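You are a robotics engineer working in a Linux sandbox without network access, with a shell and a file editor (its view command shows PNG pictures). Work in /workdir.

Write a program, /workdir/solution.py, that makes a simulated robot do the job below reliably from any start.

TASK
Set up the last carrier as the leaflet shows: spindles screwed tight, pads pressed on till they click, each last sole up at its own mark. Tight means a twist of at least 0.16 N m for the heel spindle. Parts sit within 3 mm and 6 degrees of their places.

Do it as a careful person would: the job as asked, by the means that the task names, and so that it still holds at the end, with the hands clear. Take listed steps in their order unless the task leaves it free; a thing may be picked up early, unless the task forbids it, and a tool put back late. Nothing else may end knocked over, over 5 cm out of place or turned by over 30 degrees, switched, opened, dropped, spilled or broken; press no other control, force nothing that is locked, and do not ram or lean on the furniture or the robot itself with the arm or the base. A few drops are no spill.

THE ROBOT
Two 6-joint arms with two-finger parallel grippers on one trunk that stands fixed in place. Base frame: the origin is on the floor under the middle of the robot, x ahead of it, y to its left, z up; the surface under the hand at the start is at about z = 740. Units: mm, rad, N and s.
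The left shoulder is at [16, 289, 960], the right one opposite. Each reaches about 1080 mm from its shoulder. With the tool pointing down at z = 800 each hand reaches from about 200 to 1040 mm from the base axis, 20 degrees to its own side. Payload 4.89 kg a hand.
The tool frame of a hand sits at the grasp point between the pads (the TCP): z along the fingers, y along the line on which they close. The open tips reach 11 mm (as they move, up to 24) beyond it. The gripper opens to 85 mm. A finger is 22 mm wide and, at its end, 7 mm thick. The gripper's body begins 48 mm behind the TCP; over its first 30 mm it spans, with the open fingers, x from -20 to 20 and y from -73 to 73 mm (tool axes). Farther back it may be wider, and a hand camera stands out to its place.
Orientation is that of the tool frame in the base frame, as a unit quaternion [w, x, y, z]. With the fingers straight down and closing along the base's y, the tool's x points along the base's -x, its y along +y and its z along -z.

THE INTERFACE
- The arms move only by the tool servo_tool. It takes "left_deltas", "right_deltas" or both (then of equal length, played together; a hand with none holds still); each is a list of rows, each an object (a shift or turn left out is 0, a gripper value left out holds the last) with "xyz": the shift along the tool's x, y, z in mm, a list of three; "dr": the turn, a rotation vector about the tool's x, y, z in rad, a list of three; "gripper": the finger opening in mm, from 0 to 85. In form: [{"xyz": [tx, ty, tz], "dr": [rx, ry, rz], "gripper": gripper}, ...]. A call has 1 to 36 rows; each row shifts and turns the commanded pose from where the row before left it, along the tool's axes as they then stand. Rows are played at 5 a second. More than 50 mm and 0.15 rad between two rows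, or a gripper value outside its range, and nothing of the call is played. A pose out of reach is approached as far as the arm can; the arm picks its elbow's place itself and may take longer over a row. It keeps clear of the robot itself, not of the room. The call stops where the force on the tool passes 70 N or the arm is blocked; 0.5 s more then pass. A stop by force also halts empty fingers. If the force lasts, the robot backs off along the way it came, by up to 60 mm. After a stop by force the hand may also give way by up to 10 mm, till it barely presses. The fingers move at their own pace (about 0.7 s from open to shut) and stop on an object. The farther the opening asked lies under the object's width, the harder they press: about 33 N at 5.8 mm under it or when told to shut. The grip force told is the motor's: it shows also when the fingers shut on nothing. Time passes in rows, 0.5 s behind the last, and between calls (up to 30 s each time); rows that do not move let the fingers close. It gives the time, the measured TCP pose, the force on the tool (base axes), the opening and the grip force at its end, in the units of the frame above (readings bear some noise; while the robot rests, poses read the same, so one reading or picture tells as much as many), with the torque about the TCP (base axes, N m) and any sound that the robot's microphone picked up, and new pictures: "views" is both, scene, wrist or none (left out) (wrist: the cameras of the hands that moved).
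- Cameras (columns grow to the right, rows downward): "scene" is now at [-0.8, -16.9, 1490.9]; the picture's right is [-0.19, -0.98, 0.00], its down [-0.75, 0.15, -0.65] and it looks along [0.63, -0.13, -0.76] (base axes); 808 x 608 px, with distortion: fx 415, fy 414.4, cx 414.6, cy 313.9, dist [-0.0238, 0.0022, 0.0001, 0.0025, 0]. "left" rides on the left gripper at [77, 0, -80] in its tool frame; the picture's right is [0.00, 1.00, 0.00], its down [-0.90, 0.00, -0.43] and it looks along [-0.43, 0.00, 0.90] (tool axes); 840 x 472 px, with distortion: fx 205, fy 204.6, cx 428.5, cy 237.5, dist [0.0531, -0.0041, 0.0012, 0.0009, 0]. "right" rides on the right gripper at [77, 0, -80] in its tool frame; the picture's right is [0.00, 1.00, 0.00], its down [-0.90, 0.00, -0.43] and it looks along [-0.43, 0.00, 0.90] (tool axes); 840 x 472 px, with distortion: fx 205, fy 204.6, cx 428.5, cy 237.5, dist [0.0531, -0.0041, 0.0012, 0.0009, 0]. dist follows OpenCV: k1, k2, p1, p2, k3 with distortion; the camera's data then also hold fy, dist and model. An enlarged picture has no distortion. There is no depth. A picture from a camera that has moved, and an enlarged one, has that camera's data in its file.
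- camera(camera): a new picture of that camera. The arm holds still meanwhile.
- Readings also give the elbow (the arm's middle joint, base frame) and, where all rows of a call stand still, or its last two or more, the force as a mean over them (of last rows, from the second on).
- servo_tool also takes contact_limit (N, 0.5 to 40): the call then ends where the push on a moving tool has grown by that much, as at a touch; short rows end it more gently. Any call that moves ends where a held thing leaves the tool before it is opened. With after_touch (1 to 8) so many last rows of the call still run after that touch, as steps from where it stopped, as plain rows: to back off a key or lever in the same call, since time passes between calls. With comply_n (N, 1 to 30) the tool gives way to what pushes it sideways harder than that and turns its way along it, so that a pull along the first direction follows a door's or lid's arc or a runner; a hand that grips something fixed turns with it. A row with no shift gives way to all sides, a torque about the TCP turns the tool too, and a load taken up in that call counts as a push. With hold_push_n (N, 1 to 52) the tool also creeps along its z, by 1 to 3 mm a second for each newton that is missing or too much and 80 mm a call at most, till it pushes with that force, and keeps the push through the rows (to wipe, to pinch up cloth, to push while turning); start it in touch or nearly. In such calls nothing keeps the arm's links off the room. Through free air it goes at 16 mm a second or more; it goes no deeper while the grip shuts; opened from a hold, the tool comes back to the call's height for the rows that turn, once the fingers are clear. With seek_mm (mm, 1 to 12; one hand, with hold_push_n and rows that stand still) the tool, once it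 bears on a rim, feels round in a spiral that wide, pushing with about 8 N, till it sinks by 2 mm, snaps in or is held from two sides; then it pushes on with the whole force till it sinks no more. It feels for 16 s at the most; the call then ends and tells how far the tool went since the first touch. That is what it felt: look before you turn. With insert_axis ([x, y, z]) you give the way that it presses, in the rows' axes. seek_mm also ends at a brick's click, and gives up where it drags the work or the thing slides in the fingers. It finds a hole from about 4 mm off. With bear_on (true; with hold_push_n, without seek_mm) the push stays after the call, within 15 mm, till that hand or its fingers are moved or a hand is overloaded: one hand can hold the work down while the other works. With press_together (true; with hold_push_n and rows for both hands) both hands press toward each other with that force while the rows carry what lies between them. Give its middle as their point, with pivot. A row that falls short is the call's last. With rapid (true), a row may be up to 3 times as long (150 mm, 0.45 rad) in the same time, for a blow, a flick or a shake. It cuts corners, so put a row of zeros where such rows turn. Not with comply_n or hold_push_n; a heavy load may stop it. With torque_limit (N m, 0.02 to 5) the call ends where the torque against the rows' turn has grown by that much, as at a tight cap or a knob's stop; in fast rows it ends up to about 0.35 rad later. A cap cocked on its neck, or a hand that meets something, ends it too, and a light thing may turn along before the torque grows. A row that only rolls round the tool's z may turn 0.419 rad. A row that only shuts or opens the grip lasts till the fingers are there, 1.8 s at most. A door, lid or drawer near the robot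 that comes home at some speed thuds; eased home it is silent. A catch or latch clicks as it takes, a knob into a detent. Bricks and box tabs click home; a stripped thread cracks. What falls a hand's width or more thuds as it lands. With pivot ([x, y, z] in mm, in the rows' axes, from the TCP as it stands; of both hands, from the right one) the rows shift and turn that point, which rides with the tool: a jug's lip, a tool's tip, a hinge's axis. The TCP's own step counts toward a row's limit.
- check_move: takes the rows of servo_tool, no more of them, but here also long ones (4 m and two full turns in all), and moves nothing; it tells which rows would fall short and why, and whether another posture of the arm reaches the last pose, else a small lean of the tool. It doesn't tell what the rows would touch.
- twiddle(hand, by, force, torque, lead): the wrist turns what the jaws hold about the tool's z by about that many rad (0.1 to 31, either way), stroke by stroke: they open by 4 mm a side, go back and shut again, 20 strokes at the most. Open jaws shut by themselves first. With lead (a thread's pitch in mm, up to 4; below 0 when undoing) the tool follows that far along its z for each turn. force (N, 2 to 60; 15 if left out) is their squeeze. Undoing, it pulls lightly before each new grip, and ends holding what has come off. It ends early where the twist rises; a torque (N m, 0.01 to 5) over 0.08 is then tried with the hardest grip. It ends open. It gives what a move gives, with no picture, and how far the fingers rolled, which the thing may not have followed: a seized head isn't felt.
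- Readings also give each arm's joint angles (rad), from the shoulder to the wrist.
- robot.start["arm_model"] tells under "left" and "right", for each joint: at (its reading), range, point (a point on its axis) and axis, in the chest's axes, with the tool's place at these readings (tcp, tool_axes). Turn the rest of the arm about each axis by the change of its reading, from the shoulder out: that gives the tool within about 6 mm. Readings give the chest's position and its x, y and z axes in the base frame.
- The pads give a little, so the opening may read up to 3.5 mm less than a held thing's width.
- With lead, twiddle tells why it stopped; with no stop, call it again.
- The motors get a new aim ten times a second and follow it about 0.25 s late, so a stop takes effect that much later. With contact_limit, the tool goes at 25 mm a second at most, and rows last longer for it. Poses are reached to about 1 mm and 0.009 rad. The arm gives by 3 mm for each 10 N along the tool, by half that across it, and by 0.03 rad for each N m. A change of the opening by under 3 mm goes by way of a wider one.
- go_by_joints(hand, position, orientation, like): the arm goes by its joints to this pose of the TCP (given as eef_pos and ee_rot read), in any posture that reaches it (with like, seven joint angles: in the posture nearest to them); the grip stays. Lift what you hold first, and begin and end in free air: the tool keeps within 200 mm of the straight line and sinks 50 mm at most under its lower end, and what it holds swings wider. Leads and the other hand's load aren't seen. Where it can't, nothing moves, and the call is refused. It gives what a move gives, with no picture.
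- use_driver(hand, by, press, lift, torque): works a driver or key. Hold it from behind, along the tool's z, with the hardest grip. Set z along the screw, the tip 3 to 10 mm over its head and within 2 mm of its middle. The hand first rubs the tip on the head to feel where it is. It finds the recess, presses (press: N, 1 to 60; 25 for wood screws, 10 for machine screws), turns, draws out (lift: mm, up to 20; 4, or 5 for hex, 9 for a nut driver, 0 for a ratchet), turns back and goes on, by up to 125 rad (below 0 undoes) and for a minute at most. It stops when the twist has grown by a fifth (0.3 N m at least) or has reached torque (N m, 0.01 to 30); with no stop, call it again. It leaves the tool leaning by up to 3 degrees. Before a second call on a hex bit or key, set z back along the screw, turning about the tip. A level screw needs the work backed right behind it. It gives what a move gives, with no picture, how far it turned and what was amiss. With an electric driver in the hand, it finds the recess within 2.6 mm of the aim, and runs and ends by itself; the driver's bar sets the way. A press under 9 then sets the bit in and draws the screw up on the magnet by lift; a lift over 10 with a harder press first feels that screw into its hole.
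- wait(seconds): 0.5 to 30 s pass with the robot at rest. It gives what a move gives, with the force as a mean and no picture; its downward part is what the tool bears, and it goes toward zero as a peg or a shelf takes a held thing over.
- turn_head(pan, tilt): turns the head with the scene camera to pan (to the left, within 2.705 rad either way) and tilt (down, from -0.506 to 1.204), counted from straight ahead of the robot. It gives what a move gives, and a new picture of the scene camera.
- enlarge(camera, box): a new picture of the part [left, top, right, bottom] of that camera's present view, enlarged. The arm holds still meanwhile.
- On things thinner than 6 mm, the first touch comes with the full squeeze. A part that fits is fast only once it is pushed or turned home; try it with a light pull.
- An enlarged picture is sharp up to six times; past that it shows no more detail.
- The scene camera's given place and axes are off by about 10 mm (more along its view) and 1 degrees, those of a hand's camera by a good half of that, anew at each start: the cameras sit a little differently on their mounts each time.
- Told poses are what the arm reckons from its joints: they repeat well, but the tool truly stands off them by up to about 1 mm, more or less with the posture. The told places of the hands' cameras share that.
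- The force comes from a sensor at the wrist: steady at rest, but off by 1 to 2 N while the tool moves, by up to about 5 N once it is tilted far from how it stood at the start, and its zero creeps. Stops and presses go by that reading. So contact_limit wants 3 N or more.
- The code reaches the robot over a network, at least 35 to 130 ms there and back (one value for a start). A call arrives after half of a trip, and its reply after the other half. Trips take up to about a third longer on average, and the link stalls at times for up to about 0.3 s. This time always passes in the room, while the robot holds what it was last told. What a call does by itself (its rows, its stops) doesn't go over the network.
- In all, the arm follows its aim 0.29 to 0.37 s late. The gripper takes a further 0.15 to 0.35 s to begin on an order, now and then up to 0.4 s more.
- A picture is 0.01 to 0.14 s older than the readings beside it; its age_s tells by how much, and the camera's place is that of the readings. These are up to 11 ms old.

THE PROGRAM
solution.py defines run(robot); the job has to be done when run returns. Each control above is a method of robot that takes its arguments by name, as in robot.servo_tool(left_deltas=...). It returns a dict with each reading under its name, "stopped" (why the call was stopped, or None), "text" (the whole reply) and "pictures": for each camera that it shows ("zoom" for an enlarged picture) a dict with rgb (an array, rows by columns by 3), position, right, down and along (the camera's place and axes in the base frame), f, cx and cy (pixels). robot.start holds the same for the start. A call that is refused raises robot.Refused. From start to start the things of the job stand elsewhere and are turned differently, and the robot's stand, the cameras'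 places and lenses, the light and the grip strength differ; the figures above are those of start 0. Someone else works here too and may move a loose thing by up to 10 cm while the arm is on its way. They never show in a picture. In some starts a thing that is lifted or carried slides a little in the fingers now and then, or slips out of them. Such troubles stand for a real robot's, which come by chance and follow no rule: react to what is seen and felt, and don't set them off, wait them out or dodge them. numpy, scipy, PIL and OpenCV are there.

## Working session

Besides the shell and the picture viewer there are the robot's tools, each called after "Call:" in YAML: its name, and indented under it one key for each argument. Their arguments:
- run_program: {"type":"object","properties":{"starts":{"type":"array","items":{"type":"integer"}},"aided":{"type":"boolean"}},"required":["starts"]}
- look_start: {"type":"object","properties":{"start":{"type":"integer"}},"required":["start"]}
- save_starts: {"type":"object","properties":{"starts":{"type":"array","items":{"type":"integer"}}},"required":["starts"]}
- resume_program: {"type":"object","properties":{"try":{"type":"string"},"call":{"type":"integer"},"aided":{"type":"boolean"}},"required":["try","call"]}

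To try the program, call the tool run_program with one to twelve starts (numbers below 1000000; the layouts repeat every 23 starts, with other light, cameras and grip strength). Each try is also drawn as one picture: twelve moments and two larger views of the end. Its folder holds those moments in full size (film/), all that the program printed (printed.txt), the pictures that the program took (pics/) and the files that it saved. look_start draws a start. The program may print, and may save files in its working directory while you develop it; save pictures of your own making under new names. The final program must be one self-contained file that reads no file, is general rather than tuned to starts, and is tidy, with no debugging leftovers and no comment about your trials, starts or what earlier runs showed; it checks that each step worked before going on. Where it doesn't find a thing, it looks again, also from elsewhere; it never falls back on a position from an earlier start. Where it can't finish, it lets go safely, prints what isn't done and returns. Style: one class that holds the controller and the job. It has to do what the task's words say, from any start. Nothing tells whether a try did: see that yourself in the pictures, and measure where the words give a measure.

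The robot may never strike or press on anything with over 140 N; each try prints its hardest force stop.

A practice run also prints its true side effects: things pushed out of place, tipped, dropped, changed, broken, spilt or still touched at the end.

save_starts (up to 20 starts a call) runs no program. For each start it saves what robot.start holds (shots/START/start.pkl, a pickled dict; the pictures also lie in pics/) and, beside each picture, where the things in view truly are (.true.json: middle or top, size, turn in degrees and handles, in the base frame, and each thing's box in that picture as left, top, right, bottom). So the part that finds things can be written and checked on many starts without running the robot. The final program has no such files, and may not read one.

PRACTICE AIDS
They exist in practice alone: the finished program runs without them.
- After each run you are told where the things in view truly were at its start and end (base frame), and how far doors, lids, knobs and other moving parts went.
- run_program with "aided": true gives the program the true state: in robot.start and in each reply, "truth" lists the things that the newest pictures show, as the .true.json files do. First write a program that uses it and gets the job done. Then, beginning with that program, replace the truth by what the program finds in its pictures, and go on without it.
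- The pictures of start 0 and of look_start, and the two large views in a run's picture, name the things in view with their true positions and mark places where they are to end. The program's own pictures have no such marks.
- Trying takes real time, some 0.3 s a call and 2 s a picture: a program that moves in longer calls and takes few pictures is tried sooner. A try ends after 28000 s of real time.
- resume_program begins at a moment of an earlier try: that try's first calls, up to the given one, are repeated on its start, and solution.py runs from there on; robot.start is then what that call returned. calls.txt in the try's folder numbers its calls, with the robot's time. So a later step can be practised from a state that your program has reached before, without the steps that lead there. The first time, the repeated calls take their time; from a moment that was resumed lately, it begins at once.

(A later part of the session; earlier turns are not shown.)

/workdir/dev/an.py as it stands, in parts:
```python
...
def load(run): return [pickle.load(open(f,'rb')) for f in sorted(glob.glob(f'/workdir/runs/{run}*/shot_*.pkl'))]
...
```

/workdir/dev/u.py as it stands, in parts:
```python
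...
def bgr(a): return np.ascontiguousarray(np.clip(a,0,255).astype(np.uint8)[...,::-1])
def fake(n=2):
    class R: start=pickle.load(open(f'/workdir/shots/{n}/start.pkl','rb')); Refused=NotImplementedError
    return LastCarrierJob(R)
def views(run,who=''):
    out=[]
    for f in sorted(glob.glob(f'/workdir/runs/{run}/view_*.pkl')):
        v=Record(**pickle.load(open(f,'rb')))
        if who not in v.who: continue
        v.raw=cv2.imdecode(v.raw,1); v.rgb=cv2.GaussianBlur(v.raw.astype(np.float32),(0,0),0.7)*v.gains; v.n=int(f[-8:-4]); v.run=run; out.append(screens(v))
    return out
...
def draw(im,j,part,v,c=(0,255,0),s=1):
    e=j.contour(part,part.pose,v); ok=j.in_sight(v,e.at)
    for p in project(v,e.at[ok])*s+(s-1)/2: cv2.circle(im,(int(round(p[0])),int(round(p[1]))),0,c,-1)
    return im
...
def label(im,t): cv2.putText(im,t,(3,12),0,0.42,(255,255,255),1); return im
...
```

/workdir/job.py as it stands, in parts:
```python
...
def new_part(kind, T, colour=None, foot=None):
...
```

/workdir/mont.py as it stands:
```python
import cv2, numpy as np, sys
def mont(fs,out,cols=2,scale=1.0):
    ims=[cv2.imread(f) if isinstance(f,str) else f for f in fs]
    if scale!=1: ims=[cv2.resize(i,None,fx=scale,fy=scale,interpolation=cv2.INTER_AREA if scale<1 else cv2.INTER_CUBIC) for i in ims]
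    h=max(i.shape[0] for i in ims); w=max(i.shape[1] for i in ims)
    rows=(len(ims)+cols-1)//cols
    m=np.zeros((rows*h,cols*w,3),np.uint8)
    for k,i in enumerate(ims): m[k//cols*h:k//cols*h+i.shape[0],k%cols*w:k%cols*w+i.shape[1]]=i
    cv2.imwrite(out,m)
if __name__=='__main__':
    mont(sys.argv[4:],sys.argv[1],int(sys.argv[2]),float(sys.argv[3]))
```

```bash
cd /workdir && ./lg 019_start9 425 533 '!fingers|look|insert/move' | cut -c1-170 | awk 'NR<20 || NR>44'; echo; ./lg 019_start10 268 312 '!look' m| cut -c1-200 | head -40
```

```text
 sight check_hold pad 0.84 in tool [-4.22 -0.56 27.81] moved [-0.18 -0.56 -0.44] [0 -0.01 0]
 fit relocate post 0.68 [51.97 78.06 0] moved [-0.12 0.86 0] [0 0 0]
426 line_up/move r 5 [59.4 84.9 137.5] F [-0.6 -1.6 -1.1] w 30.1 36.1
427 line_up/feel r 7 {6} [59.0 85.7 104.2] F [-0.3 -1.7 -0.8] w 30.1 35.8
429 insert/feel r 9 {10} [59.0 86.0 90.3] F [-0.1 -2.8 8.7] w 30.1 36.1 heard: snap
431 rise/move r 5 [59.0 85.7 151.2] F [-0.8 -1.9 -0.9] w 44.0 0.0
 fit seen_at pad 0.91 [52.11 77.89 63] moved [0.14 -0.18 0] [0 0 0]
SAVED 11 at call 432
433 travel/move r 10 [163.3 -224.8 120.6] F [0 0.4 -0.6] w 44.0 0.1
 fit settle pad 0.65 [163.98 -226.2 -12] moved [0.06 -0.28 0] [0 0 0]
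 fit settle pad 0.97 [164.02 -221.25 -13.97] moved [0.1 0.75 -0.02] [0.02 0 0]
435 approach/move r 7 [163.8 -225.3 61.9] F [-0.7 0.5 -0.4] w 44.0 0.1
436 pick/feel r 10 {7} [163.6 -225.2 14.7] F [-0.4 0.4 -0.1] w 44.0 0.0
437 pick/move r 3 [163.6 -225.2 14.9] F [-0.4 0.3 0] w 44.0 0.0
439 rise/move r 6 [164.5 -225.1 39.4] F [-0.2 0.2 -1.2] w 29.6 36.1
440 travel/move r 15 [203.6 104.1 138.4] F [-1.4 -1.8 -1.3] w 29.6 36.2
 sight check_hold pad 0.28 in tool [-4 0.3 28.36] moved [0.1 0.3 -0.51] [0 0 0]
 sight check_hold pad 0.45 in tool [-1.85 -0.63 24.63] moved [2.22 -0.59 -4.25] [0 0 0]
442 travel/move r 3 [204.6 104.6 133.1] F [-1.3 -1.7 -1] w 29.6 36.0
487 insert/feel r 6 {10} [163.2 85.7 90.8] F [-1.4 -4.1 -1.2] w 29.6 35.6 TOUCH6 
489 insert/feel r 6 {10} [168.1 84.5 90.9] F [-3.3 -0.7 -0.5] w 29.6 36.0 TOUCH6 
491 insert/feel r 7 {10} [166.1 81.7 91.3] F [-3.3 1.1 -0.7] w 29.6 35.6 TOUCH7 
493 insert/feel r 7 {10} [164.4 81.2 91.3] F [-2.3 -1.1 -0.6] w 29.6 35.9 TOUCH7 
495 insert/feel r 7 {10} [169.5 83.1 91.5] F [-2 -2.3 -0.8] w 29.6 35.9 TOUCH6 
497 insert/feel r 7 {10} [167.2 81.6 91.3] F [-2.2 -2.2 -0.1] w 29.6 36.0 TOUCH7 
499 insert/feel r 7 {10} [165.7 87.4 91.1] F [-1.7 -2.1 -0.8] w 29.6 36.2 TOUCH6 
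501 insert/feel r 7 {10} [162.4 83.3 91.0] F [-1.5 -1.9 0.1] w 29.6 35.9 TOUCH7 
503 insert/feel r 7 {10} [168.4 86.3 91.1] F [-2.5 -1.6 0.2] w 29.6 35.7 TOUCH7 
505 insert/feel r 7 {10} [163.4 86.0 91.0] F [-0.5 -3 -1] w 29.6 35.5 TOUCH6 
TROUBLE Traceback (most recent call last):
507 take_stock/free_hands r 16 {15} [163.5 86.5 170.3] F [-1 -1.6 -2.8] w 29.6 35.8
508 travel/move r 23 [906.0 172.9 355.5] F [-0.2 0 -1.9] w 29.6 35.8
509 travel/move l 22 [-2.2 -31.2 336.1] F [-0.2 0.1 0.6] w 85.1 0.2
 fit follow_plate plate 0.96 [0.13 -0.78 0] moved [0.13 -0.78 0] [0 0 0]
511 travel/move r 25 [104.0 93.2 130.8] F [2.1 1.1 -1] w 29.6 35.5
 sight check_hold pad 0.54 in tool [-2.41 -0.08 25.61] moved [-0.56 0.55 0.98] [0 0 0]
 sight check_hold pad 1.00 in tool [-5.19 0.47 29.33] moved [-3.33 1.02 4.7] [-0.01 0 -0.01]
513 travel/move r 3 [103.0 95 139.2] F [2.6 1 -1.3] w 29.6 35.6
 sight check_hold pad 0.93 in tool [-5.61 0.81 29.21] moved [-0.36 0.33 -0.08] [0 -0.01 0]
 fit relocate post 0.07 [155.46 79.41 0] moved [-1.05 0.79 0] [0 0 0]
515 line_up/move r 5 [147.5 81.3 139.4] F [2.4 1.2 -1.6] w 29.6 35.9
516 line_up/feel r 7 {6} [146.6 81.8 105.7] F [2.5 1.3 -0.8] w 29.6 36.0
518 insert/feel r 9 {10} [146.5 82.4 103.6] F [2.2 1.1 1.3] w 29.6 35.7 TOUCH5 
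520 insert/feel r 10 {10} [146.8 81.4 103.7] F [2.2 1.1 1.1] w 29.6 36.0 TOUCH6 
522 insert/feel r 10 {10} [148.4 82.3 103.6] F [2.4 1 0.7] w 29.6 35.0 TOUCH6 
524 insert/feel r 10 {10} [144.5 80.9 90.9] F [2.4 0.9 1.4] w 29.6 36.0 TOUCH10 
525 press/feel r 4 {16} [144.6 81.4 90.6] F [3.3 1.3 1.9] w 29.6 35.5 TOUCH4 
527 rise/move r 4 [144.7 81.3 133.1] F [2.6 1.2 0.6] w 44.0 0.0
528 press_on/move r 3 [154.6 79.0 132.3] F [2.2 1.4 0.2] w 0.0 29.0
529 press_on/move r 3 [154.3 79.0 126.0] F [2.7 1.1 0.4] w 0.0 28.8
530 press_on/feel r 21 {22} [153.0 79.8 105.5] F [2.8 1.1 2.3] w 0.0 25.6 TOUCH17 
531 press_on/feel r 11 {35} [153.3 79.9 105.4] F [3.3 0.9 3.9] w 0.0 25.8 TOUCH10 
532 press_on/move r 3 [154.5 78.0 123.9] F [2.2 1.2 0.1] w 0.0 29.2
TROUBLE Traceback (most recent call last):

268 set_spindle/engage l 3 [159.4 -52.4 38.5] F [1.6 1.3 -6.8] M [0 0.06 0.02] w 27.5 40.5
269 engage/lifting_force l 3 [159.4 -52.4 38.5] F [2.2 0.7 -7.8] M [-0.01 0.06 0.03] w 27.5 41.0
270 set_spindle/engage l 2 [159.4 -52.4 38.5] F [2 -0.4 -2.9] M [-0.05 0.04 0.03] w 27.5 40.7
271 let_go/fingers l 2 [159.1 -51.8 39.1] F [0.9 -0.2 -0.2] M [0.01 0.03 0.02] w 41.6 0.0
272 rise/move l 3 [159.3 -51.5 64.2] F [0.6 -0.3 1.1] M [0.01 0.1 0.01] w 41.6 0.0
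273 travel/move l 14 [155.0 -49.6 48.4] F [-0.4 0.4 0.3] M [0 0.01 0.02] w 41.6 0.0
274 screw_home/move l 4 [154.0 -48.9 38.6] F [-0.4 0.6 0.4] M [-0.06 0.01 0.02] w 41.6 0.0
275 screw_home/fingers l 2 [153.8 -48.9 38.8] F [-0.5 0.4 0.9] M [-0.03 0.01 0.03] w 27.5 15.8
276 g/screw_home l 14 {'torque_limit': 0.1} [159.9 -52.0 38.5] F [-2.5 -0.4 1.1] M [0.04 0.01 0.04] w 27.5 15.4
277 screw_home/fingers l 2 [161.3 -52.2 38.4] F [0 0.1 0.7] M [0.02 0.09 0.01] w 37.3 0.0
278 screw_home/wind_back l 14 [153.6 -47.9 38.6] F [-0.5 0.4 0.2] M [-0.06 -0.04 0.02] w 37.3 0.0
279 screw_home/move l 3 [154.2 -50.0 38.8] F [-0.2 0.4 0.4] M [-0.07 0.01 0.01] w 37.3 0.0
280 screw_home/fingers l 2 [154.3 -49.8 38.8] F [-0.1 1 0.5] M [-0.09 -0.02 0.02] w 27.5 15.9
281 g/screw_home l 14 {'torque_limit': 0.1} [159 -52.4 38.5] F [-3 -0.7 0.5] M [0.04 0.01 0.04] w 27.5 15.6
282 screw_home/fingers l 2 [160.1 -52.1 38.5] F [-0.3 -0.3 0.8] M [0.05 0.02 0] w 37.3 0.0
283 screw_home/wind_back l 14 [154.8 -49.2 38.4] F [0.2 0.4 0.5] M [-0.06 0.05 0.01] w 37.3 0.1
284 screw_home/move l 3 [154.8 -49.2 38.4] F [-0.3 0.5 0.4] M [-0.1 0 0.02] w 37.3 0.0
285 screw_home/fingers l 2 [154.1 -49.6 38.4] F [-1.2 0 0.7] M [-0.06 -0.05 0.03] w 27.5 16.0
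286 g/screw_home l 14 {'torque_limit': 0.1} [159.2 -52.0 38.2] F [-1.6 -2.3 0.9] M [-0.01 -0.01 0.07] w 27.5 15.6
287 screw_home/fingers l 2 [160.1 -51.3 39.1] F [-0.1 -0.8 0.4] M [0.01 0.04 0.02] w 37.3 0.1
288 screw_home/wind_back l 14 [154.2 -49.5 39.4] F [-0.5 0.6 0.6] M [-0.1 -0.03 0.03] w 37.3 0.1
289 screw_home/move l 3 [154.3 -50.0 38.0] F [-0.1 0.5 0] M [-0.08 -0.01 0.03] w 37.3 0.1
290 screw_home/fingers l 2 [154.3 -50.0 38.0] F [-0.2 0.3 0.1] M [-0.07 0 0.03] w 27.5 15.7
291 g/screw_home l 14 {'torque_limit': 0.1} [158.9 -52.2 37.8] F [-2.3 -0.6 0.5] M [0.01 0.07 0.06] w 27.5 16.0
292 screw_home/fingers l 2 [160.1 -52.2 37.6] F [-0.3 -0.4 0.4] M [-0.01 0.02 0.04] w 37.3 0.1
293 screw_home/wind_back l 14 [155.6 -49.0 37.8] F [0.1 0.2 0.2] M [-0.04 0.03 0.02] w 37.3 0.1
294 screw_home/move l 3 [153.4 -49.8 37.5] F [0.1 0.4 0.4] M [-0.13 0.06 0] w 37.3 0.1
295 screw_home/fingers l 2 [154.0 -49.4 37.5] F [1 0.8 0.1] M [-0.06 0 0] w 27.5 15.7
296 g/screw_home l 14 {'torque_limit': 0.1} [159.8 -51.9 37.5] F [1.3 -1.1 0.5] M [0 0.04 0.03] w 27.5 16.0
297 screw_home/fingers l 2 [159.7 -51.8 37.5] F [0.6 -0.1 0.7] M [0.02 -0.01 0.03] w 37.3 0.1
298 screw_home/wind_back l 14 [153.3 -50.1 38.1] F [-0.4 0.1 0.1] M [-0.03 -0.03 0.01] w 37.3 0.0
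299 screw_home/move l 3 [155.0 -49.1 37.1] F [-0.2 0.6 0.3] M [-0.08 0.05 0.01] w 37.3 0.1
300 screw_home/fingers l 2 [154.1 -49.8 37.4] F [-0.9 -0.3 0.7] M [-0.04 0.01 0.02] w 28.1 15.4
301 g/screw_home l 14 {'torque_limit': 0.1} [159.1 -52.0 37.1] F [-3.3 0.5 0.6] M [-0.02 0.02 0.05] w 28.1 15.6
302 screw_home/fingers l 2 [159.9 -51.5 36.9] F [-0.1 -0.1 0.7] M [0.01 0.08 0.02] w 37.3 0.1
303 screw_home/wind_back l 14 [154.4 -50.0 37.6] F [-0.4 0.1 0] M [-0.03 -0.01 0.04] w 37.3 0.0
304 screw_home/move l 3 [154.0 -49.5 37.2] F [-0.2 0.1 0.1] M [0.01 -0.04 0.03] w 37.3 0.1
305 screw_home/fingers l 2 [154.3 -50.1 37.5] F [-1 -0.6 0.4] M [-0.04 0.01 0] w 28.1 15.4
306 g/screw_home l 14 {'torque_limit': 0.1} [158.9 -52.0 37.0] F [-2 -2.1 0.2] M [0.03 0.14 0.05] w 28.1 15.7
307 screw_home/fingers l 2 [159.6 -51.2 37.0] F [-0.1 -0.6 0.8] M [-0.04 0.06 0.03] w 37.3 0.1
```

```bash
cd /workdir && for r in 019_start0 019_start7; do awk '/SAVED 13/{f=1} f' runs/$r/log.txt > /tmp/x.txt; n=$(grep -m1 -o 'at call [0-9]*' /tmp/x.txt | cut -d' ' -f3); ./lg $r $n 2000 'insert/feel|insert/seek|press/feel|press_on/feel|seen_at last|relocate|seat_last/|SAVED' m | sed -e "s/{'hold_push_n.*6}//" -e 's/the left tool went since the first touch//; s/stopped in row.*//; s/ w [0-9.]* / g/' | cut -c1-135; done; grep -B1 -A0 'did not get' runs/019_start[07]/log.txt | head -0; ./lg 019_start0 561 564 | cut -c1-250;  ./lg 019_start7 553 555 | cut -c1-250
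```

```text
SAVED 13 at call 508
 fit relocate spindle 0.71 [-51.28 -52.95 0] moved [0.44 0.25 0] [0 0 0]
538 insert/feel l 26 {4} [-52.3 -10 140.2] F [-1.2 2.6 0.9] M [-0.02 0.02 -0.03] g32.8 TOUCH9 
539 insert/seek l 3  [-52.6 -9.6 102.8] F [-1.1 1.4 3.9] M [-0.09 -0.06 0] g32.8 : [-0.1, 0.1, -36.6] 
540 press/feel l 4 {15} [-52.5 -9.4 102.7] F [-0.1 -2 12.7] M [-0.09 -0.17 -0.03] g32.6
543 press_on/move l 4 [-52.2 -55.1 180.5] F [-0.6 0.3 0.1] M [-0.14 -0.18 -0.03] g26.3
544 press_on/move l 3 [-51.2 -54.3 172.2] F [-0.5 0.1 1] M [-0.03 -0.14 0] g27.5
545 press_on/feel l 20 {12} [-51.5 -54.1 152.1] F [-0.3 0.4 2] M [-0.09 -0.08 0.01] g26.1 TOUCH15 
546 press_on/move l 3 [-52.2 -54.9 172.1] F [-0.6 0.3 0.2] M [-0.02 -0.16 -0.04] g27.0
547 press_on/fingers l 2 [-52.2 -54.8 172.1] F [-0.7 0.4 -0.1] M [-0.08 -0.12 -0.02] g0.0
 fit seen_at last 0.99 [-52.07 15.63 79.21] moved [-0.19 -0.57 0.22] [0 -0.01 -0.01]
SAVED 14 at call 549
 fit relocate spindle 0.80 [156.72 -53.03 0] moved [0.24 0.92 0] [0 0 0]
590 insert/feel l 26 {4} [156.2 -8.3 140.4] F [-1.4 3.2 0.9] M [-0.01 0.04 -0.06] g33.0 TOUCH9 
591 insert/seek l 3  [156.2 -4.3 115.1] F [-1.1 3.8 4.9] M [-0.02 -0.06 -0.02] g32.7 : [2.0, -2.4, -24.6] 
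592 press/feel l 10 {15} [156.4 -4.4 114.4] F [-0.5 -4 0.9] M [0.03 -0.09 -0.03] g32.5 TOUCH8 
595 press_on/move l 4 [156.5 -52.8 179.8] F [-0.5 0.7 0.3] M [-0.18 -0.03 -0.01] g26.5
596 press_on/move l 3 [157.2 -52.0 172.6] F [-0.6 1.1 0.2] M [-0.15 -0.09 -0.01] g27.2
597 press_on/feel l 21 {12} [156.5 -53.3 162.9] F [-0.8 0.9 -0.2] M [-0.13 -0.13 -0.04] g26.6 TOUCH10 
598 press_on/feel l 16 {20} [157.0 -52.0 152.0] F [-0.8 0.9 1.8] M [-0.09 -0.1 -0.01] g26.5 TOUCH14 
599 press_on/move l 3 [157.5 -52.5 171.9] F [-0.2 0.4 0.5] M [-0.02 -0.04 -0.02] g26.3
600 press_on/fingers l 2 [157.5 -52.5 171.9] F [-0.2 0.2 0.1] M [0.01 -0.07 -0.03] g0.1
 fit seen_at last 0.93 [158.53 18.18 78.67] moved [2.4 0.16 -0.33] [-0.01 0 -0.04]
603 seat_last/move l 4 [157.7 -10.7 153.5] F [-0.3 0.3 0.3] M [0.01 -0.07 -0.01] g0.1
604 seat_last/feel l 11 {6} [158.1 -9.3 103.7] F [-1.6 0.2 -0.1] M [-0.03 -0.24 -0.04] g0.1
605 seat_last/fingers l 2 [157.9 -9.3 103.8] F [-1 0.3 0.8] M [-0.05 -0.08 0.01] g32.8
606 seat_last/move l 4 [156.9 -9.7 103.9] F [-1.1 1.6 0.4] M [-0.04 -0.11 -0.11] g33.1
607 seat_last/fingers l 2 [156.8 -9.8 103.6] F [-0.8 0.9 0.5] M [-0.09 -0.03 0.01] g0.1
609 press_on/move l 3 [155.5 -53.8 180.1] F [-1.1 0 0.1] M [-0.09 -0.15 -0.02] g24.5
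610 press_on/move l 3 [156.1 -52.5 173.2] F [-0.4 1 0.8] M [-0.17 -0.11 -0.03] g25.0
611 press_on/feel l 21 {12} [155.7 -52.6 152.0] F [0.2 1.6 1.8] M [-0.18 -0.01 -0.01] g24.8 TOUCH16 
612 press_on/move l 3 [156.5 -52.0 172.3] F [-1.3 0.5 0.5] M [-0.07 -0.23 -0.06] g25.0
613 press_on/fingers l 2 [156.6 -51.9 172.2] F [-1.3 0 0.5] M [-0.05 -0.2 -0.05] g0.2
 fit seen_at last 0.93 [158.76 18.02 78.84] moved [2.63 0.01 -0.17] [-0.01 0.01 -0.02]
616 seat_last/move l 4 [157.5 -10.2 153.4] F [-0.8 0.4 0.8] M [0.02 -0.21 -0.02] g0.0
617 seat_last/feel l 10 {6} [157.3 -10.0 104.4] F [-1.2 -0.2 1.2] M [0 -0.2 -0.02] g0.2
618 seat_last/fingers l 2 [157.7 -10.0 104.7] F [0.1 0.4 1.2] M [-0.04 -0.13 -0.03] g32.5
619 seat_last/move l 4 [156.7 -10.0 104.8] F [0.5 -1.1 4.2] M [-0.16 -0.47 -0.09] g32.4
620 seat_last/fingers l 2 [156.7 -10.0 104.8] F [-0.9 0.9 0.2] M [-0.16 -0.14 -0.02] g0.1
622 press_on/move l 3 [156.5 -52.8 180.0] F [-1.2 0.9 0.5] M [-0.17 -0.17 -0.03] g20.5
623 press_on/move l 3 [156.3 -52.5 172.7] F [-0.9 0.2 0.7] M [-0.08 -0.16 -0.06] g19.9
624 press_on/feel l 21 {12} [156.0 -52.7 152.2] F [-0.4 -0.1 2.7] M [0 -0.07 -0.02] g20.1 TOUCH16 
625 press_on/move l 3 [156.1 -52.7 171.7] F [-0.7 0.6 0.2] M [-0.02 -0.11 -0.06] g20.1
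626 press_on/fingers l 2 [156.2 -52.7 171.5] F [-1.2 0.2 0.4] M [0.06 -0.25 -0.07] g0.0
 fit seen_at last 0.95 [157.89 18.19 78.89] moved [1.76 0.19 -0.11] [-0.01 0 -0.02]
SAVED 15 at call 628
 fit relocate spindle 0.70 [-155.55 -52.76 0] moved [0.05 0.38 0] [0 0 0]
669 insert/feel l 25 {4} [-155.6 -11.9 103.4] F [2.1 1.7 1.5] M [-0.13 -0.25 0.06] g32.8
670 press/feel l 4 {15} [-155.7 -11.9 103.2] F [3.7 -1.2 13.2] M [-0.16 -0.32 0.09] g33.5
673 press_on/move l 3 [-155.1 -54.0 180.2] F [-0.8 0.6 0.1] M [-0.07 -0.17 -0.04] g26.2
674 press_on/move l 3 [-154.7 -54.1 172.5] F [-0.4 0.7 1.3] M [-0.13 -0.05 0] g25.8
675 press_on/feel l 21 {12} [-154.8 -54.2 152.0] F [-1.3 1.2 1.7] M [-0.22 -0.19 -0.07] g26.4 TOUCH16 
676 press_on/move l 3 [-154.4 -54.0 171.9] F [-0.6 0.3 0.7] M [-0.07 -0.13 -0.05] g26.3
677 press_on/fingers l 2 [-154.5 -54.0 171.9] F [-0.4 0.4 0.4] M [-0.06 -0.08 -0.03] g0.1
 fit seen_at last 0.97 [-154.92 14.93 79.54] moved [0.04 -1.45 0.54] [0 0 0]
SAVED 16 at call 679
 fit relocate spindle 0.81 [52.81 -52.97 0] moved [0.33 0.52 0] [0 0 0]
721 insert/feel l 26 {4} [51.8 -10.8 113.0] F [-1.2 0.9 0.8] M [-0.07 -0.22 -0.01] g33.2 TOUCH20 
722 press/feel l 9 {15} [51.8 -10.0 102.9] F [-0.9 4.7 4.2] M [-0.15 -0.26 -0.02] g32.7
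725 press_on/move l 3 [52.9 -52.7 180.9] F [-0.5 0.1 0.4] M [-0.13 -0.07 -0.03] g25.4
726 press_on/move l 3 [53.2 -52.5 172.2] F [0 0.3 0.6] M [-0.01 0.01 -0.01] g25.9
727 press_on/feel l 20 {12} [53.5 -52.4 151.9] F [-0.5 0.8 1.7] M [-0.1 -0.08 -0.03] g25.6 TOUCH16 
728 press_on/move l 3 [53.1 -51.8 171.7] F [-0.7 -0.1 -0.4] M [-0.07 -0.1 -0.04] g25.1
729 press_on/fingers l 2 [53.2 -51.9 171.7] F [-0.9 0.1 -0.4] M [0.04 -0.13 -0.05] g0.0
 fit seen_at last 0.93 [52.91 17.52 79.05] moved [-0.5 -0.52 0.05] [-0.01 0 0]
SAVED 17 at call 731
SAVED 13 at call 489
 fit relocate spindle 0.80 [155.77 -52.74 0] moved [-0.4 1.07 0] [0 0 0]
521 insert/feel r 25 {4} [157.1 -11.4 105.4] F [1.6 0.7 -0.5] M [-0.19 0.22 0.08] g37.8
522 press/feel r 3 {15} [157.1 -10.6 103.4] F [2.8 3.5 1.4] M [-0.13 0.14 0.11] g37.6
525 press_on/move r 3 [155.5 -54.2 181.1] F [1.5 0.2 -0.6] M [0 0.18 0.05] g30.5
526 press_on/move r 3 [155.6 -54.2 172.7] F [1.2 0.5 0.1] M [-0.09 0.16 0.04] g30.5
527 press_on/feel r 20 {12} [154.5 -54.2 153.9] F [1.4 -0.1 0.3] M [0.03 0.18 0.05] g27.1 TOUCH16 
528 press_on/move r 3 [156.1 -53.5 172.4] F [1.1 0.3 -1.1] M [0.03 0.1 0.02] g30.2
529 press_on/fingers r 2 [156.0 -53.6 172.3] F [1.1 0.2 -1.3] M [0.02 0.17 0.02] g0.1
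 fit seen_at last 0.95 [155.17 18.02 78.42] moved [0 -0.24 -0.59] [-0.01 0 0]
SAVED 14 at call 531
 fit relocate spindle 0.76 [-51.82 -52.35 0] moved [-0.3 0.66 0] [0 0 0]
568 insert/feel l 25 {4} [-49.4 -11.8 110.2] F [-2.9 2.1 -7] M [-0.03 -0.06 -0.13] g37.6 TOUCH22 
569 press/feel l 8 {15} [-49.4 -10.9 107.3] F [-2.2 1.3 -4.1] M [0.07 -0.07 -0.11] g37.3 TOUCH8 
572 press_on/move l 3 [-48.1 -54.1 180.0] F [-0.5 -0.3 -0.5] M [0.01 -0.07 -0.02] g28.0
573 press_on/move l 3 [-49.3 -54.5 172.9] F [-0.8 0.2 0.4] M [-0.01 -0.17 -0.02] g28.1
574 press_on/feel l 21 {12} [-49.0 -54.9 152.7] F [0.6 0.4 1.4] M [-0.1 0.04 -0.01] g28.0 TOUCH15 
575 press_on/move l 3 [-48.0 -54.5 172.0] F [-0.3 -0.2 -0.5] M [0.03 -0.11 -0.06] g28.5
576 press_on/fingers l 2 [-48.1 -54.5 172.0] F [-0.4 0 -0.8] M [0.02 -0.08 -0.05] g0.1
 fit seen_at last 0.98 [-52.08 15.87 79.25] moved [-2.68 -0.26 0.26] [-0.01 -0.01 0.01]
SAVED 15 at call 578
 fit relocate spindle 0.65 [-155.55 -53.16 0.01] moved [-2.88 0.5 0] [0 0 0]
619 insert/feel l 26 {4} [-156.9 -11.5 124.2] F [-0.5 -0.3 0.2] M [-0.04 -0.05 -0.02] g38.1 TOUCH16 
620 press/feel l 14 {15} [-156.9 -12.1 104.5] F [-2.2 -2.6 10.7] M [0.09 0.2 -0.12] g38.0
623 press_on/move l 3 [-155.4 -54.6 180.8] F [0.2 -0.5 -0.7] M [-0.15 0.04 -0.02] g27.4
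624 press_on/move l 3 [-155.0 -54.7 171.8] F [-0.4 0 -0.4] M [-0.03 0.03 0] g27.3
625 press_on/feel l 20 {12} [-155.2 -54.6 152.7] F [0 0.1 1.3] M [-0.02 -0.03 -0.02] g27.2 TOUCH14 
626 press_on/move l 3 [-155.2 -54.6 171.7] F [-0.1 -0.4 -0.3] M [0.02 -0.08 -0.03] g27.3
627 press_on/fingers l 2 [-155.2 -54.6 171.7] F [-0.3 -0.4 -0.3] M [0.03 -0.03 -0.02] g0.2
 fit seen_at last 0.95 [-155.11 15.99 78.29] moved [-0.17 -0.01 -0.72] [-0.01 -0.01 0]
SAVED 16 at call 629
 fit relocate spindle 0.76 [52.17 -52.68 0] moved [-3.17 1.34 0] [0 0 0]
670 insert/feel l 25 {4} [51.4 -8.9 133.7] F [-0.2 -0.3 -0.2] M [0.07 0.05 -0.01] g37.6 TOUCH10 
671 press/feel l 19 {15} [51.7 -9.0 103.1] F [-0.2 -1.8 0.2] M [0.11 0.07 -0.02] g37.6 TOUCH19 
674 press_on/move l 3 [52.4 -52.6 179.2] F [-0.3 -0.1 -0.4] M [-0.11 -0.1 -0.02] g30.1
675 press_on/move l 3 [51.9 -51.9 172.9] F [-0.2 -0.3 0] M [0.04 -0.03 -0.01] g30.7
676 press_on/feel l 21 {12} [52.4 -52.3 152.2] F [-0.2 -0.1 1.3] M [-0.04 -0.07 -0.02] g30.5 TOUCH15 
677 press_on/move l 3 [52.1 -52.7 172.4] F [-0.1 -0.2 -0.2] M [-0.06 0.04 -0.02] g30.7
678 press_on/fingers l 2 [52.1 -52.7 172.5] F [0.5 0.1 -0.2] M [-0.06 0.06 -0.02] g0.1
 fit seen_at last 0.98 [52.51 18.41 78.62] moved [-0.29 0.1 -0.38] [-0.01 0 0]
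SAVED 17 at call 680
561 travel/move l 29 [295.2 -60.5 315.7] F [-0.3 1.1 0.2] w 76.3 0.1
562 look right pass_last/measure_last
563 look left pass_last/measure_last
 sight measure_last last 0.89 in tool [22.67 16.34 12.28] moved [2.61 1.34 2.4] [0.06 -0.07 -0.01]
564 pass_last/move l 6 [295.0 -57.4 311.2] F [-0.9 0.7 -0.3] w 76.3 0.1 left hand out of reach, approached as far as the arm can: row 1 (row 1: joint 3 at its end (1 is at the shoulder); short by 5.0 mm and 0.035 rad)
TROUBLE Traceback (most recent call last):
553 look left pass_last/measure_last
554 look right pass_last/measure_last
 sight measure_last last 0.90 in tool [-24.33 -0.65 27.67] moved [-0.1 -0.88 -0.42] [0.04 -0.01 -0.01]
555 travel/move r 33 [503.7 -228.2 254.9] F [2.3 0.4 2.1] w 84.8 0.1 right hand out of reach, approached as far as the arm can: row 5 (row 5: the arm would meet the robot's body; short by 4.0 mm and 0.0 rad)
TROUBLE Traceback (most recent call last):
```

```bash
cd /workdir/dev && cat > f2.py <<'EOF'
from u import *
run=sys.argv[1]; ns=list(map(int,sys.argv[2:])); fits=pickle.load(open(f'/workdir/runs/{run}/fits.pkl','rb')); j=fake()
V={v.n:v for v in views(run) if v.n in ns}; out=[]
for n in ns:
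    im=bgr(V[n].rgb); last={}
    for f in fits:
        if f[0]==n: last[f[1]]=f
    for f in last.values(): draw(im,j,new_part(f[2],f[5],f[3],f[4] or 'R'),V[n])
    out.append(label(cv2.resize(im,(560,315),interpolation=cv2.INTER_AREA),f'{n} '+' '.join(f'{f[2]} {f[6]:.2f}' for f in last.values())))
while len(out)%2: out.append(out[0]*0)
cv2.imwrite('/tmp/a.png',np.vstack([np.hstack(out[i:i+2]) for i in range(0,len(out),2)]))
EOF
python3 f2.py 019_start9 434 441 443 514; cd ..; ./lg 019_start9 442 452 '!look|insert/move' | cut -c1-150
```

```text
442 travel/move r 3 [204.6 104.6 133.1] F [-1.3 -1.7 -1] w 29.6 36.0
 sight check_hold pad 0.49 in tool [-1.64 -0.75 24.06] moved [0.22 -0.13 -0.57] [0 0 0]
 sight check_hold pad 0.51 in tool [-3.58 -0.68 26.97] moved [-1.73 -0.05 2.34] [0 0 0]
 fit relocate post 0.69 [156.51 78.62 0] moved [0.66 1.1 0] [0 0 0]
444 line_up/move r 5 [165.7 84.5 133.6] F [-1.3 -1.8 -1.4] w 29.6 35.2
445 line_up/feel r 7 {6} [165.8 84.0 100.3] F [-1.3 -2 -0.8] w 29.6 36.0
447 insert/feel r 9 {10} [166.1 84.8 98.7] F [-1.3 -2.6 0] w 29.6 36.1 TOUCH4 
449 insert/feel r 10 {10} [164.8 83.1 90.4] F [-2 -1.3 -0.6] w 29.6 36.0 heard: snap TOUCH10 
451 insert/feel r 6 {10} [164 84.3 90.7] F [-1.1 -2.8 -0.8] w 29.6 35.9 TOUCH6 
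```

View /tmp/a.png

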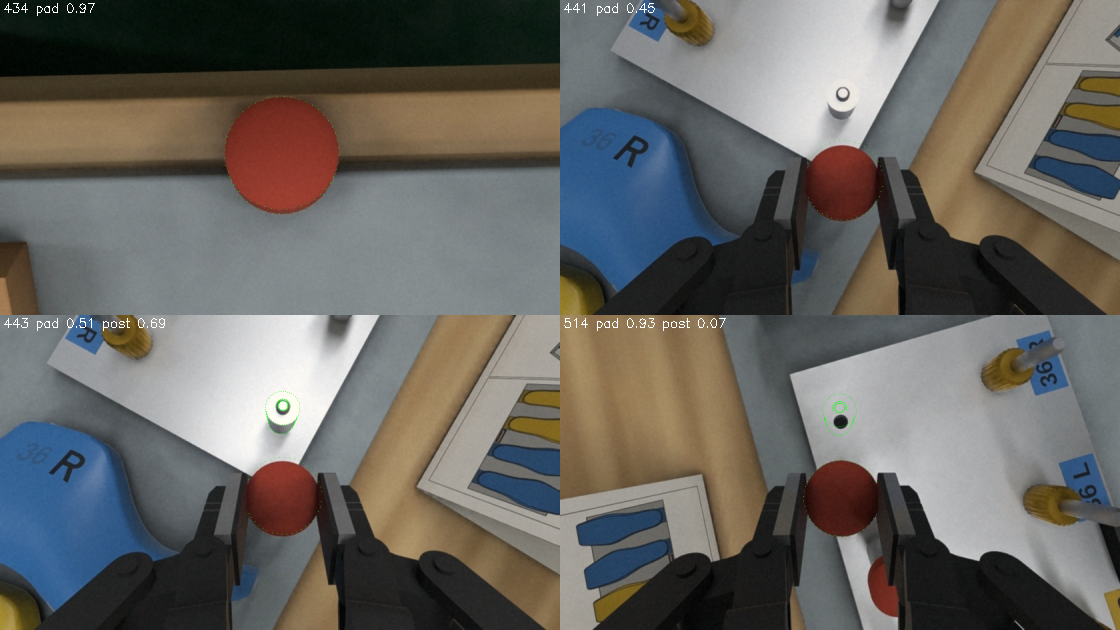

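```bash
cd /workdir && grep -l check_move dev/*.py | head; grep -rh -i -m3 -E 'fall short|would fall|all rows' runs/00*/printed.txt | cut -c1-300 | head -5; grep -h 'sight check_hold' runs/019_*/log.txt | awk '{k=$4; q=int($5*10); c[k" "q]++} END{for(x in c) print x, c[x]}' | sort | tr '\n' ';'; echo; grep -h 'sight check_hold post' runs/014_*/log.txt | cut -c1-120 | awk '$5<0.8 || NR<2' | head; grep -h 'fit seen_at' runs/019_*/log.txt | awk '{k=$4; q=int($5*10); c[k" "q]++} END{for(x in c) print x, c[x]}' | sort | tr '\n' ';'; echo; grep -h 'fit relocate' runs/019_*/log.txt | awk '{k=$4; q=int($5*10); c[k" "q]++} END{for(x in c) print x, c[x]}' | sort | tr '\n' ';'; echo; grep -h 'fit settle' runs/019_*/log.txt | awk '{k=$4; q=int($5*10); c[k" "q]++} END{for(x in c) print x, c[x]}' | sort | tr '\n' ';'
```

```text
dev/d1.py
last 6 7;last 7 9;last 8 2;pad 10 1;pad 2 1;pad 4 4;pad 5 2;pad 7 2;pad 8 7;pad 9 8;post 6 3;post 7 6;post 8 19;post 9 1;spindle 7 6;spindle 8 22;spindle 9 7;
  177.5   sight check_hold post 0.59 in tool [ 4.39  0.17 50.71] moved [ 0.01 -0.03  0.01] [ 0. -0. -0.]
  179.5   sight check_hold post 0.52 in tool [ 3.47 -0.13 50.92] moved [ 0.01 -0.04  0.01] [ 0. -0.  0.]
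  216.3   sight check_hold post 0.72 in tool [ 0.12 -1.14 49.04] moved [-0.01 -0.02 -0.  ] [-0.  0. -0.]
  255.0   sight check_hold post 0.64 in tool [-0.04 -1.42 49.78] moved [ 0.   -0.02  0.01] [-0. -0.  0.]
  257.0   sight check_hold post 0.69 in tool [-2.07 -1.29 51.47] moved [-0.    0.07 -0.  ] [ 0.  0. -0.]
  293.3   sight check_hold post 0.72 in tool [-5.84 -1.2  50.55] moved [-0.03  0.02 -0.03] [-0.  0. -0.]
  471.2   sight check_hold post 0.75 in tool [-1.06  1.06 51.13] moved [-0.03  0.02 -0.03] [0. 0. 0.]
  481.8   sight check_hold post 0.09 in tool [-1.69 -0.38 51.75] moved [-0.  0. -0.] [-0. -0. -0.]
  481.8   sight check_hold post 0.32 in tool [-7.1  -0.36 55.11] moved [5.55 0.02 5.11] [-0.   -0.31 -0.  ]
last 7 1;last 9 10;pad 10 5;pad 9 15;post 6 2;post 7 4;post 8 15;post 9 1;spindle 5 1;spindle 6 16;spindle 7 18;spindle 8 1;tag 8 1;tag 9 2;
hole 10 53;post 0 1;post 4 1;post 6 2;post 7 5;post 8 6;post 9 3;spindle 6 1;spindle 7 5;spindle 8 3;
last 10 2;last 2 1;last 3 6;last 4 9;last 5 1;last 6 15;last 7 1;last 8 1;last 9 21;pad 0 14;pad 10 72;pad 5 3;pad 6 2;pad 7 3;pad 8 4;pad 9 97;post 0 4;post 1 14;post 2 1;post 5 2;post 7 3;post 8 17;post 9 24;spindle 6 4;spindle 7 27;spindle 8 1;tag 10 4;tag 8 1;tag 9 39;
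```

```bash
cd /workdir && cat > solution.py <<'EOF'
def run(robot):
    for rows in ([{'xyz':[0,0,-20]}]*2, [{'xyz':[0,0,-20]},{'xyz':[500,-100,0]},{'xyz':[-500,0,0]}], [{'xyz':[-900,0,0]}]):
        r=robot.check_move(left_deltas=rows); print({k:v for k,v in r.items()})
EOF
```

```text
(no output)
```

Call:
run_program:
  starts: [2]
  aided: true

```text
start 2: the program ran to its end; ended at 0 s after 3 calls; force stops 0; side effects: none; picture: runs/020_start2/film.png
truly, at the start (base frame, mm): carrier plate middle [690.0, -68.0, 763.0], turned -135.0 degrees; toe post middle [378.0, -123.0, 799.0], turned -135.0 degrees; left-foot yellow last middle [892.0, 127.0, 779.0], turned -53.0 degrees; toe post middle [335.0, -166.0, 799.0], turned -135.0 degrees; right-foot yellow last middle [403.0, -362.0, 779.0], turned -37.0 degrees; toe post middle [293.0, -208.0, 799.0], turned -135.0 degrees; left-foot blue last middle [984.0, 218.0, 779.0], turned -53.0 degrees; toe post middle [250.0, -250.0, 799.0], turned -135.0 degrees; right-foot blue last middle [496.0, -269.0, 779.0], turned -37.0 degrees; lot tag middle [561.0, 61.0, 774.0], turned -135.0 degrees; heel spindle middle [873.0, 372.0, 800.0], turned -135.0 degrees; toe pad middle [660.0, 206.0, 757.0], turned 66.0 degrees; heel spindle middle [830.0, 329.0, 800.0], turned -135.0 degrees; toe pad middle [681.0, 148.0, 757.0], turned 176.0 degrees; heel spindle middle [788.0, 287.0, 800.0], turned -135.0 degrees; toe pad middle [536.0, 4.0, 757.0], turned 124.0 degrees
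truly, at the end (base frame, mm): carrier plate middle [690.0, -68.0, 763.0], turned -135.0 degrees; toe post middle [378.0, -123.0, 799.0], turned -135.0 degrees; left-foot yellow last middle [892.0, 127.0, 779.0], turned -53.0 degrees; toe post middle [335.0, -166.0, 799.0], turned -135.0 degrees; right-foot yellow last middle [403.0, -362.0, 779.0], turned -37.0 degrees; toe post middle [293.0, -208.0, 799.0], turned -135.0 degrees; left-foot blue last middle [984.0, 218.0, 779.0], turned -53.0 degrees; toe post middle [250.0, -250.0, 799.0], turned -135.0 degrees; right-foot blue last middle [496.0, -269.0, 779.0], turned -37.0 degrees; lot tag middle [561.0, 61.0, 774.0], turned -135.0 degrees; heel spindle middle [873.0, 372.0, 800.0], turned -135.0 degrees; toe pad middle [660.0, 206.0, 757.0], turned 66.0 degrees; heel spindle middle [830.0, 329.0, 800.0], turned -135.0 degrees; toe pad middle [681.0, 148.0, 757.0], turned 176.0 degrees; heel spindle middle [788.0, 287.0, 800.0], turned -135.0 degrees; toe pad middle [536.0, 4.0, 757.0], turned 124.0 degrees
', 'left hand would fall short': 'row 1 (row 1: joint 3 at its end (1 is at the shoulder); short by 562.0 mm and 0.0 rad; no clear posture reaches the last pose from here)', 'truth': [{'name': 'carrier plate', 'centre': [690.0, -68.0, 763.0], 'size': [410.0, 215.0, 28.0], 'yaw': -135.0, 'tilt': 0, 'foot_top_z': [749.0, 777.0]}, {'name': 'toe post', 'centre': [378.0, -123.0, 799.0], 'size': [20.0, 20.0, 82.0], 'yaw': -135.0, 'tilt': 0, 'foot_top_z': [758.0, 840.0]}, {'name': 'left-foot yellow last', 'centre': [892.0, 127.0, 779.0], 'size': [223.0, 84.0, 100.0], 'yaw': -53.0, 'tilt': 102, 'foot_top_z': [715.0, 842.0]}, {'name': 'toe post', 'centre': [335.0, -166.0, 799.0], 'size': [20.0, 20.0, 82.0], 'yaw': -135.0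, 'tilt': 0, 'foot_top_z': [758.0, 840.0]}, {'name': 'right-foot yellow last', 'centre': [403.0, -362.0, 779.0], 'size': [223.0, 84.0, 100.0], 'yaw': -37.0, 'tilt': 102, 'foot_top_z': [715.0, 842.0]}, {'name': 'toe post', 'centre': [293.0, -208.0, 799.0], 'size': [20.0, 20.0, 82.0], 'yaw': -135.0, 'tilt': 0, 'foot_top_z': [758.0, 840.0]}, {'name': 'left-foot blue last', 'centre': [984.0, 218.0, 779.0], 'size': [229.0, 85.0, 100.0], 'yaw': -53.0, 'tilt': 102, 'foot_top_z': [715.0, 844.0]}, {'name': 'toe post', 'centre': [250.0, -250.0, 799.0], 'size': [20.0, 20.0, 82.0], 'yaw': -135.0, 'tilt': 0, 'foot_top_z': [758.0, 840.0]}, {'name': 'right-foot blue last', 'centre': [496.0, -269.0, 779.0], 'size': [229.0, 85.0, 100.0], 'yaw': -37.0, 'tilt': 102, 'foot_top_z': [715.0, 844.0]}, {'name': 'lot tag', 'centre': [561.0, 61.0, 774.0], 'size': [40.0, 4.0, 46.0], 'yaw': -135.0, 'tilt': 0, 'foot_top_z': [751.0, 797.0]}, {'name': 'heel spindle', 'centre': [873.0, 372.0, 800.0], 'size': [28.0, 28.0, 82.0], 'yaw': -135.0, 'tilt': 0, 'foot_top_z': [759.0, 841.0]}, {'name': 'toe pad', 'centre': [660.0, 206.0, 757.0], 'size': [30.0, 30.0, 16.0], 'yaw': 66.0, 'tilt': 0, 'foot_top_z': [749.0, 765.0]}, {'name': 'heel spindle', 'centre': [830.0, 329.0, 800.0], 'size': [28.0, 28.0, 82.0], 'yaw': -135.0, 'tilt': 0, 'foot_top_z': [759.0, 841.0]}, {'name': 'toe pad', 'centre': [681.0, 148.0, 757.0], 'size': [30.0, 30.0, 16.0], 'yaw': 176.0, 'tilt': 0, 'foot_top_z': [749.0, 765.0]}, {'name': 'heel spindle', 'centre': [788.0, 287.0, 800.0], 'size': [28.0, 28.0, 82.0], 'yaw': -135.0, 'tilt': 0, 'foot_top_z': [759.0, 841.0]}, {'name': 'toe pad', 'centre': [536.0, 4.0, 757.0], 'size': [30.0, 30.0, 16.0], 'yaw': 124.0, 'tilt': 0, 'foot_top_z': [749.0, 765.0]}], 'pictures': {}}
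```

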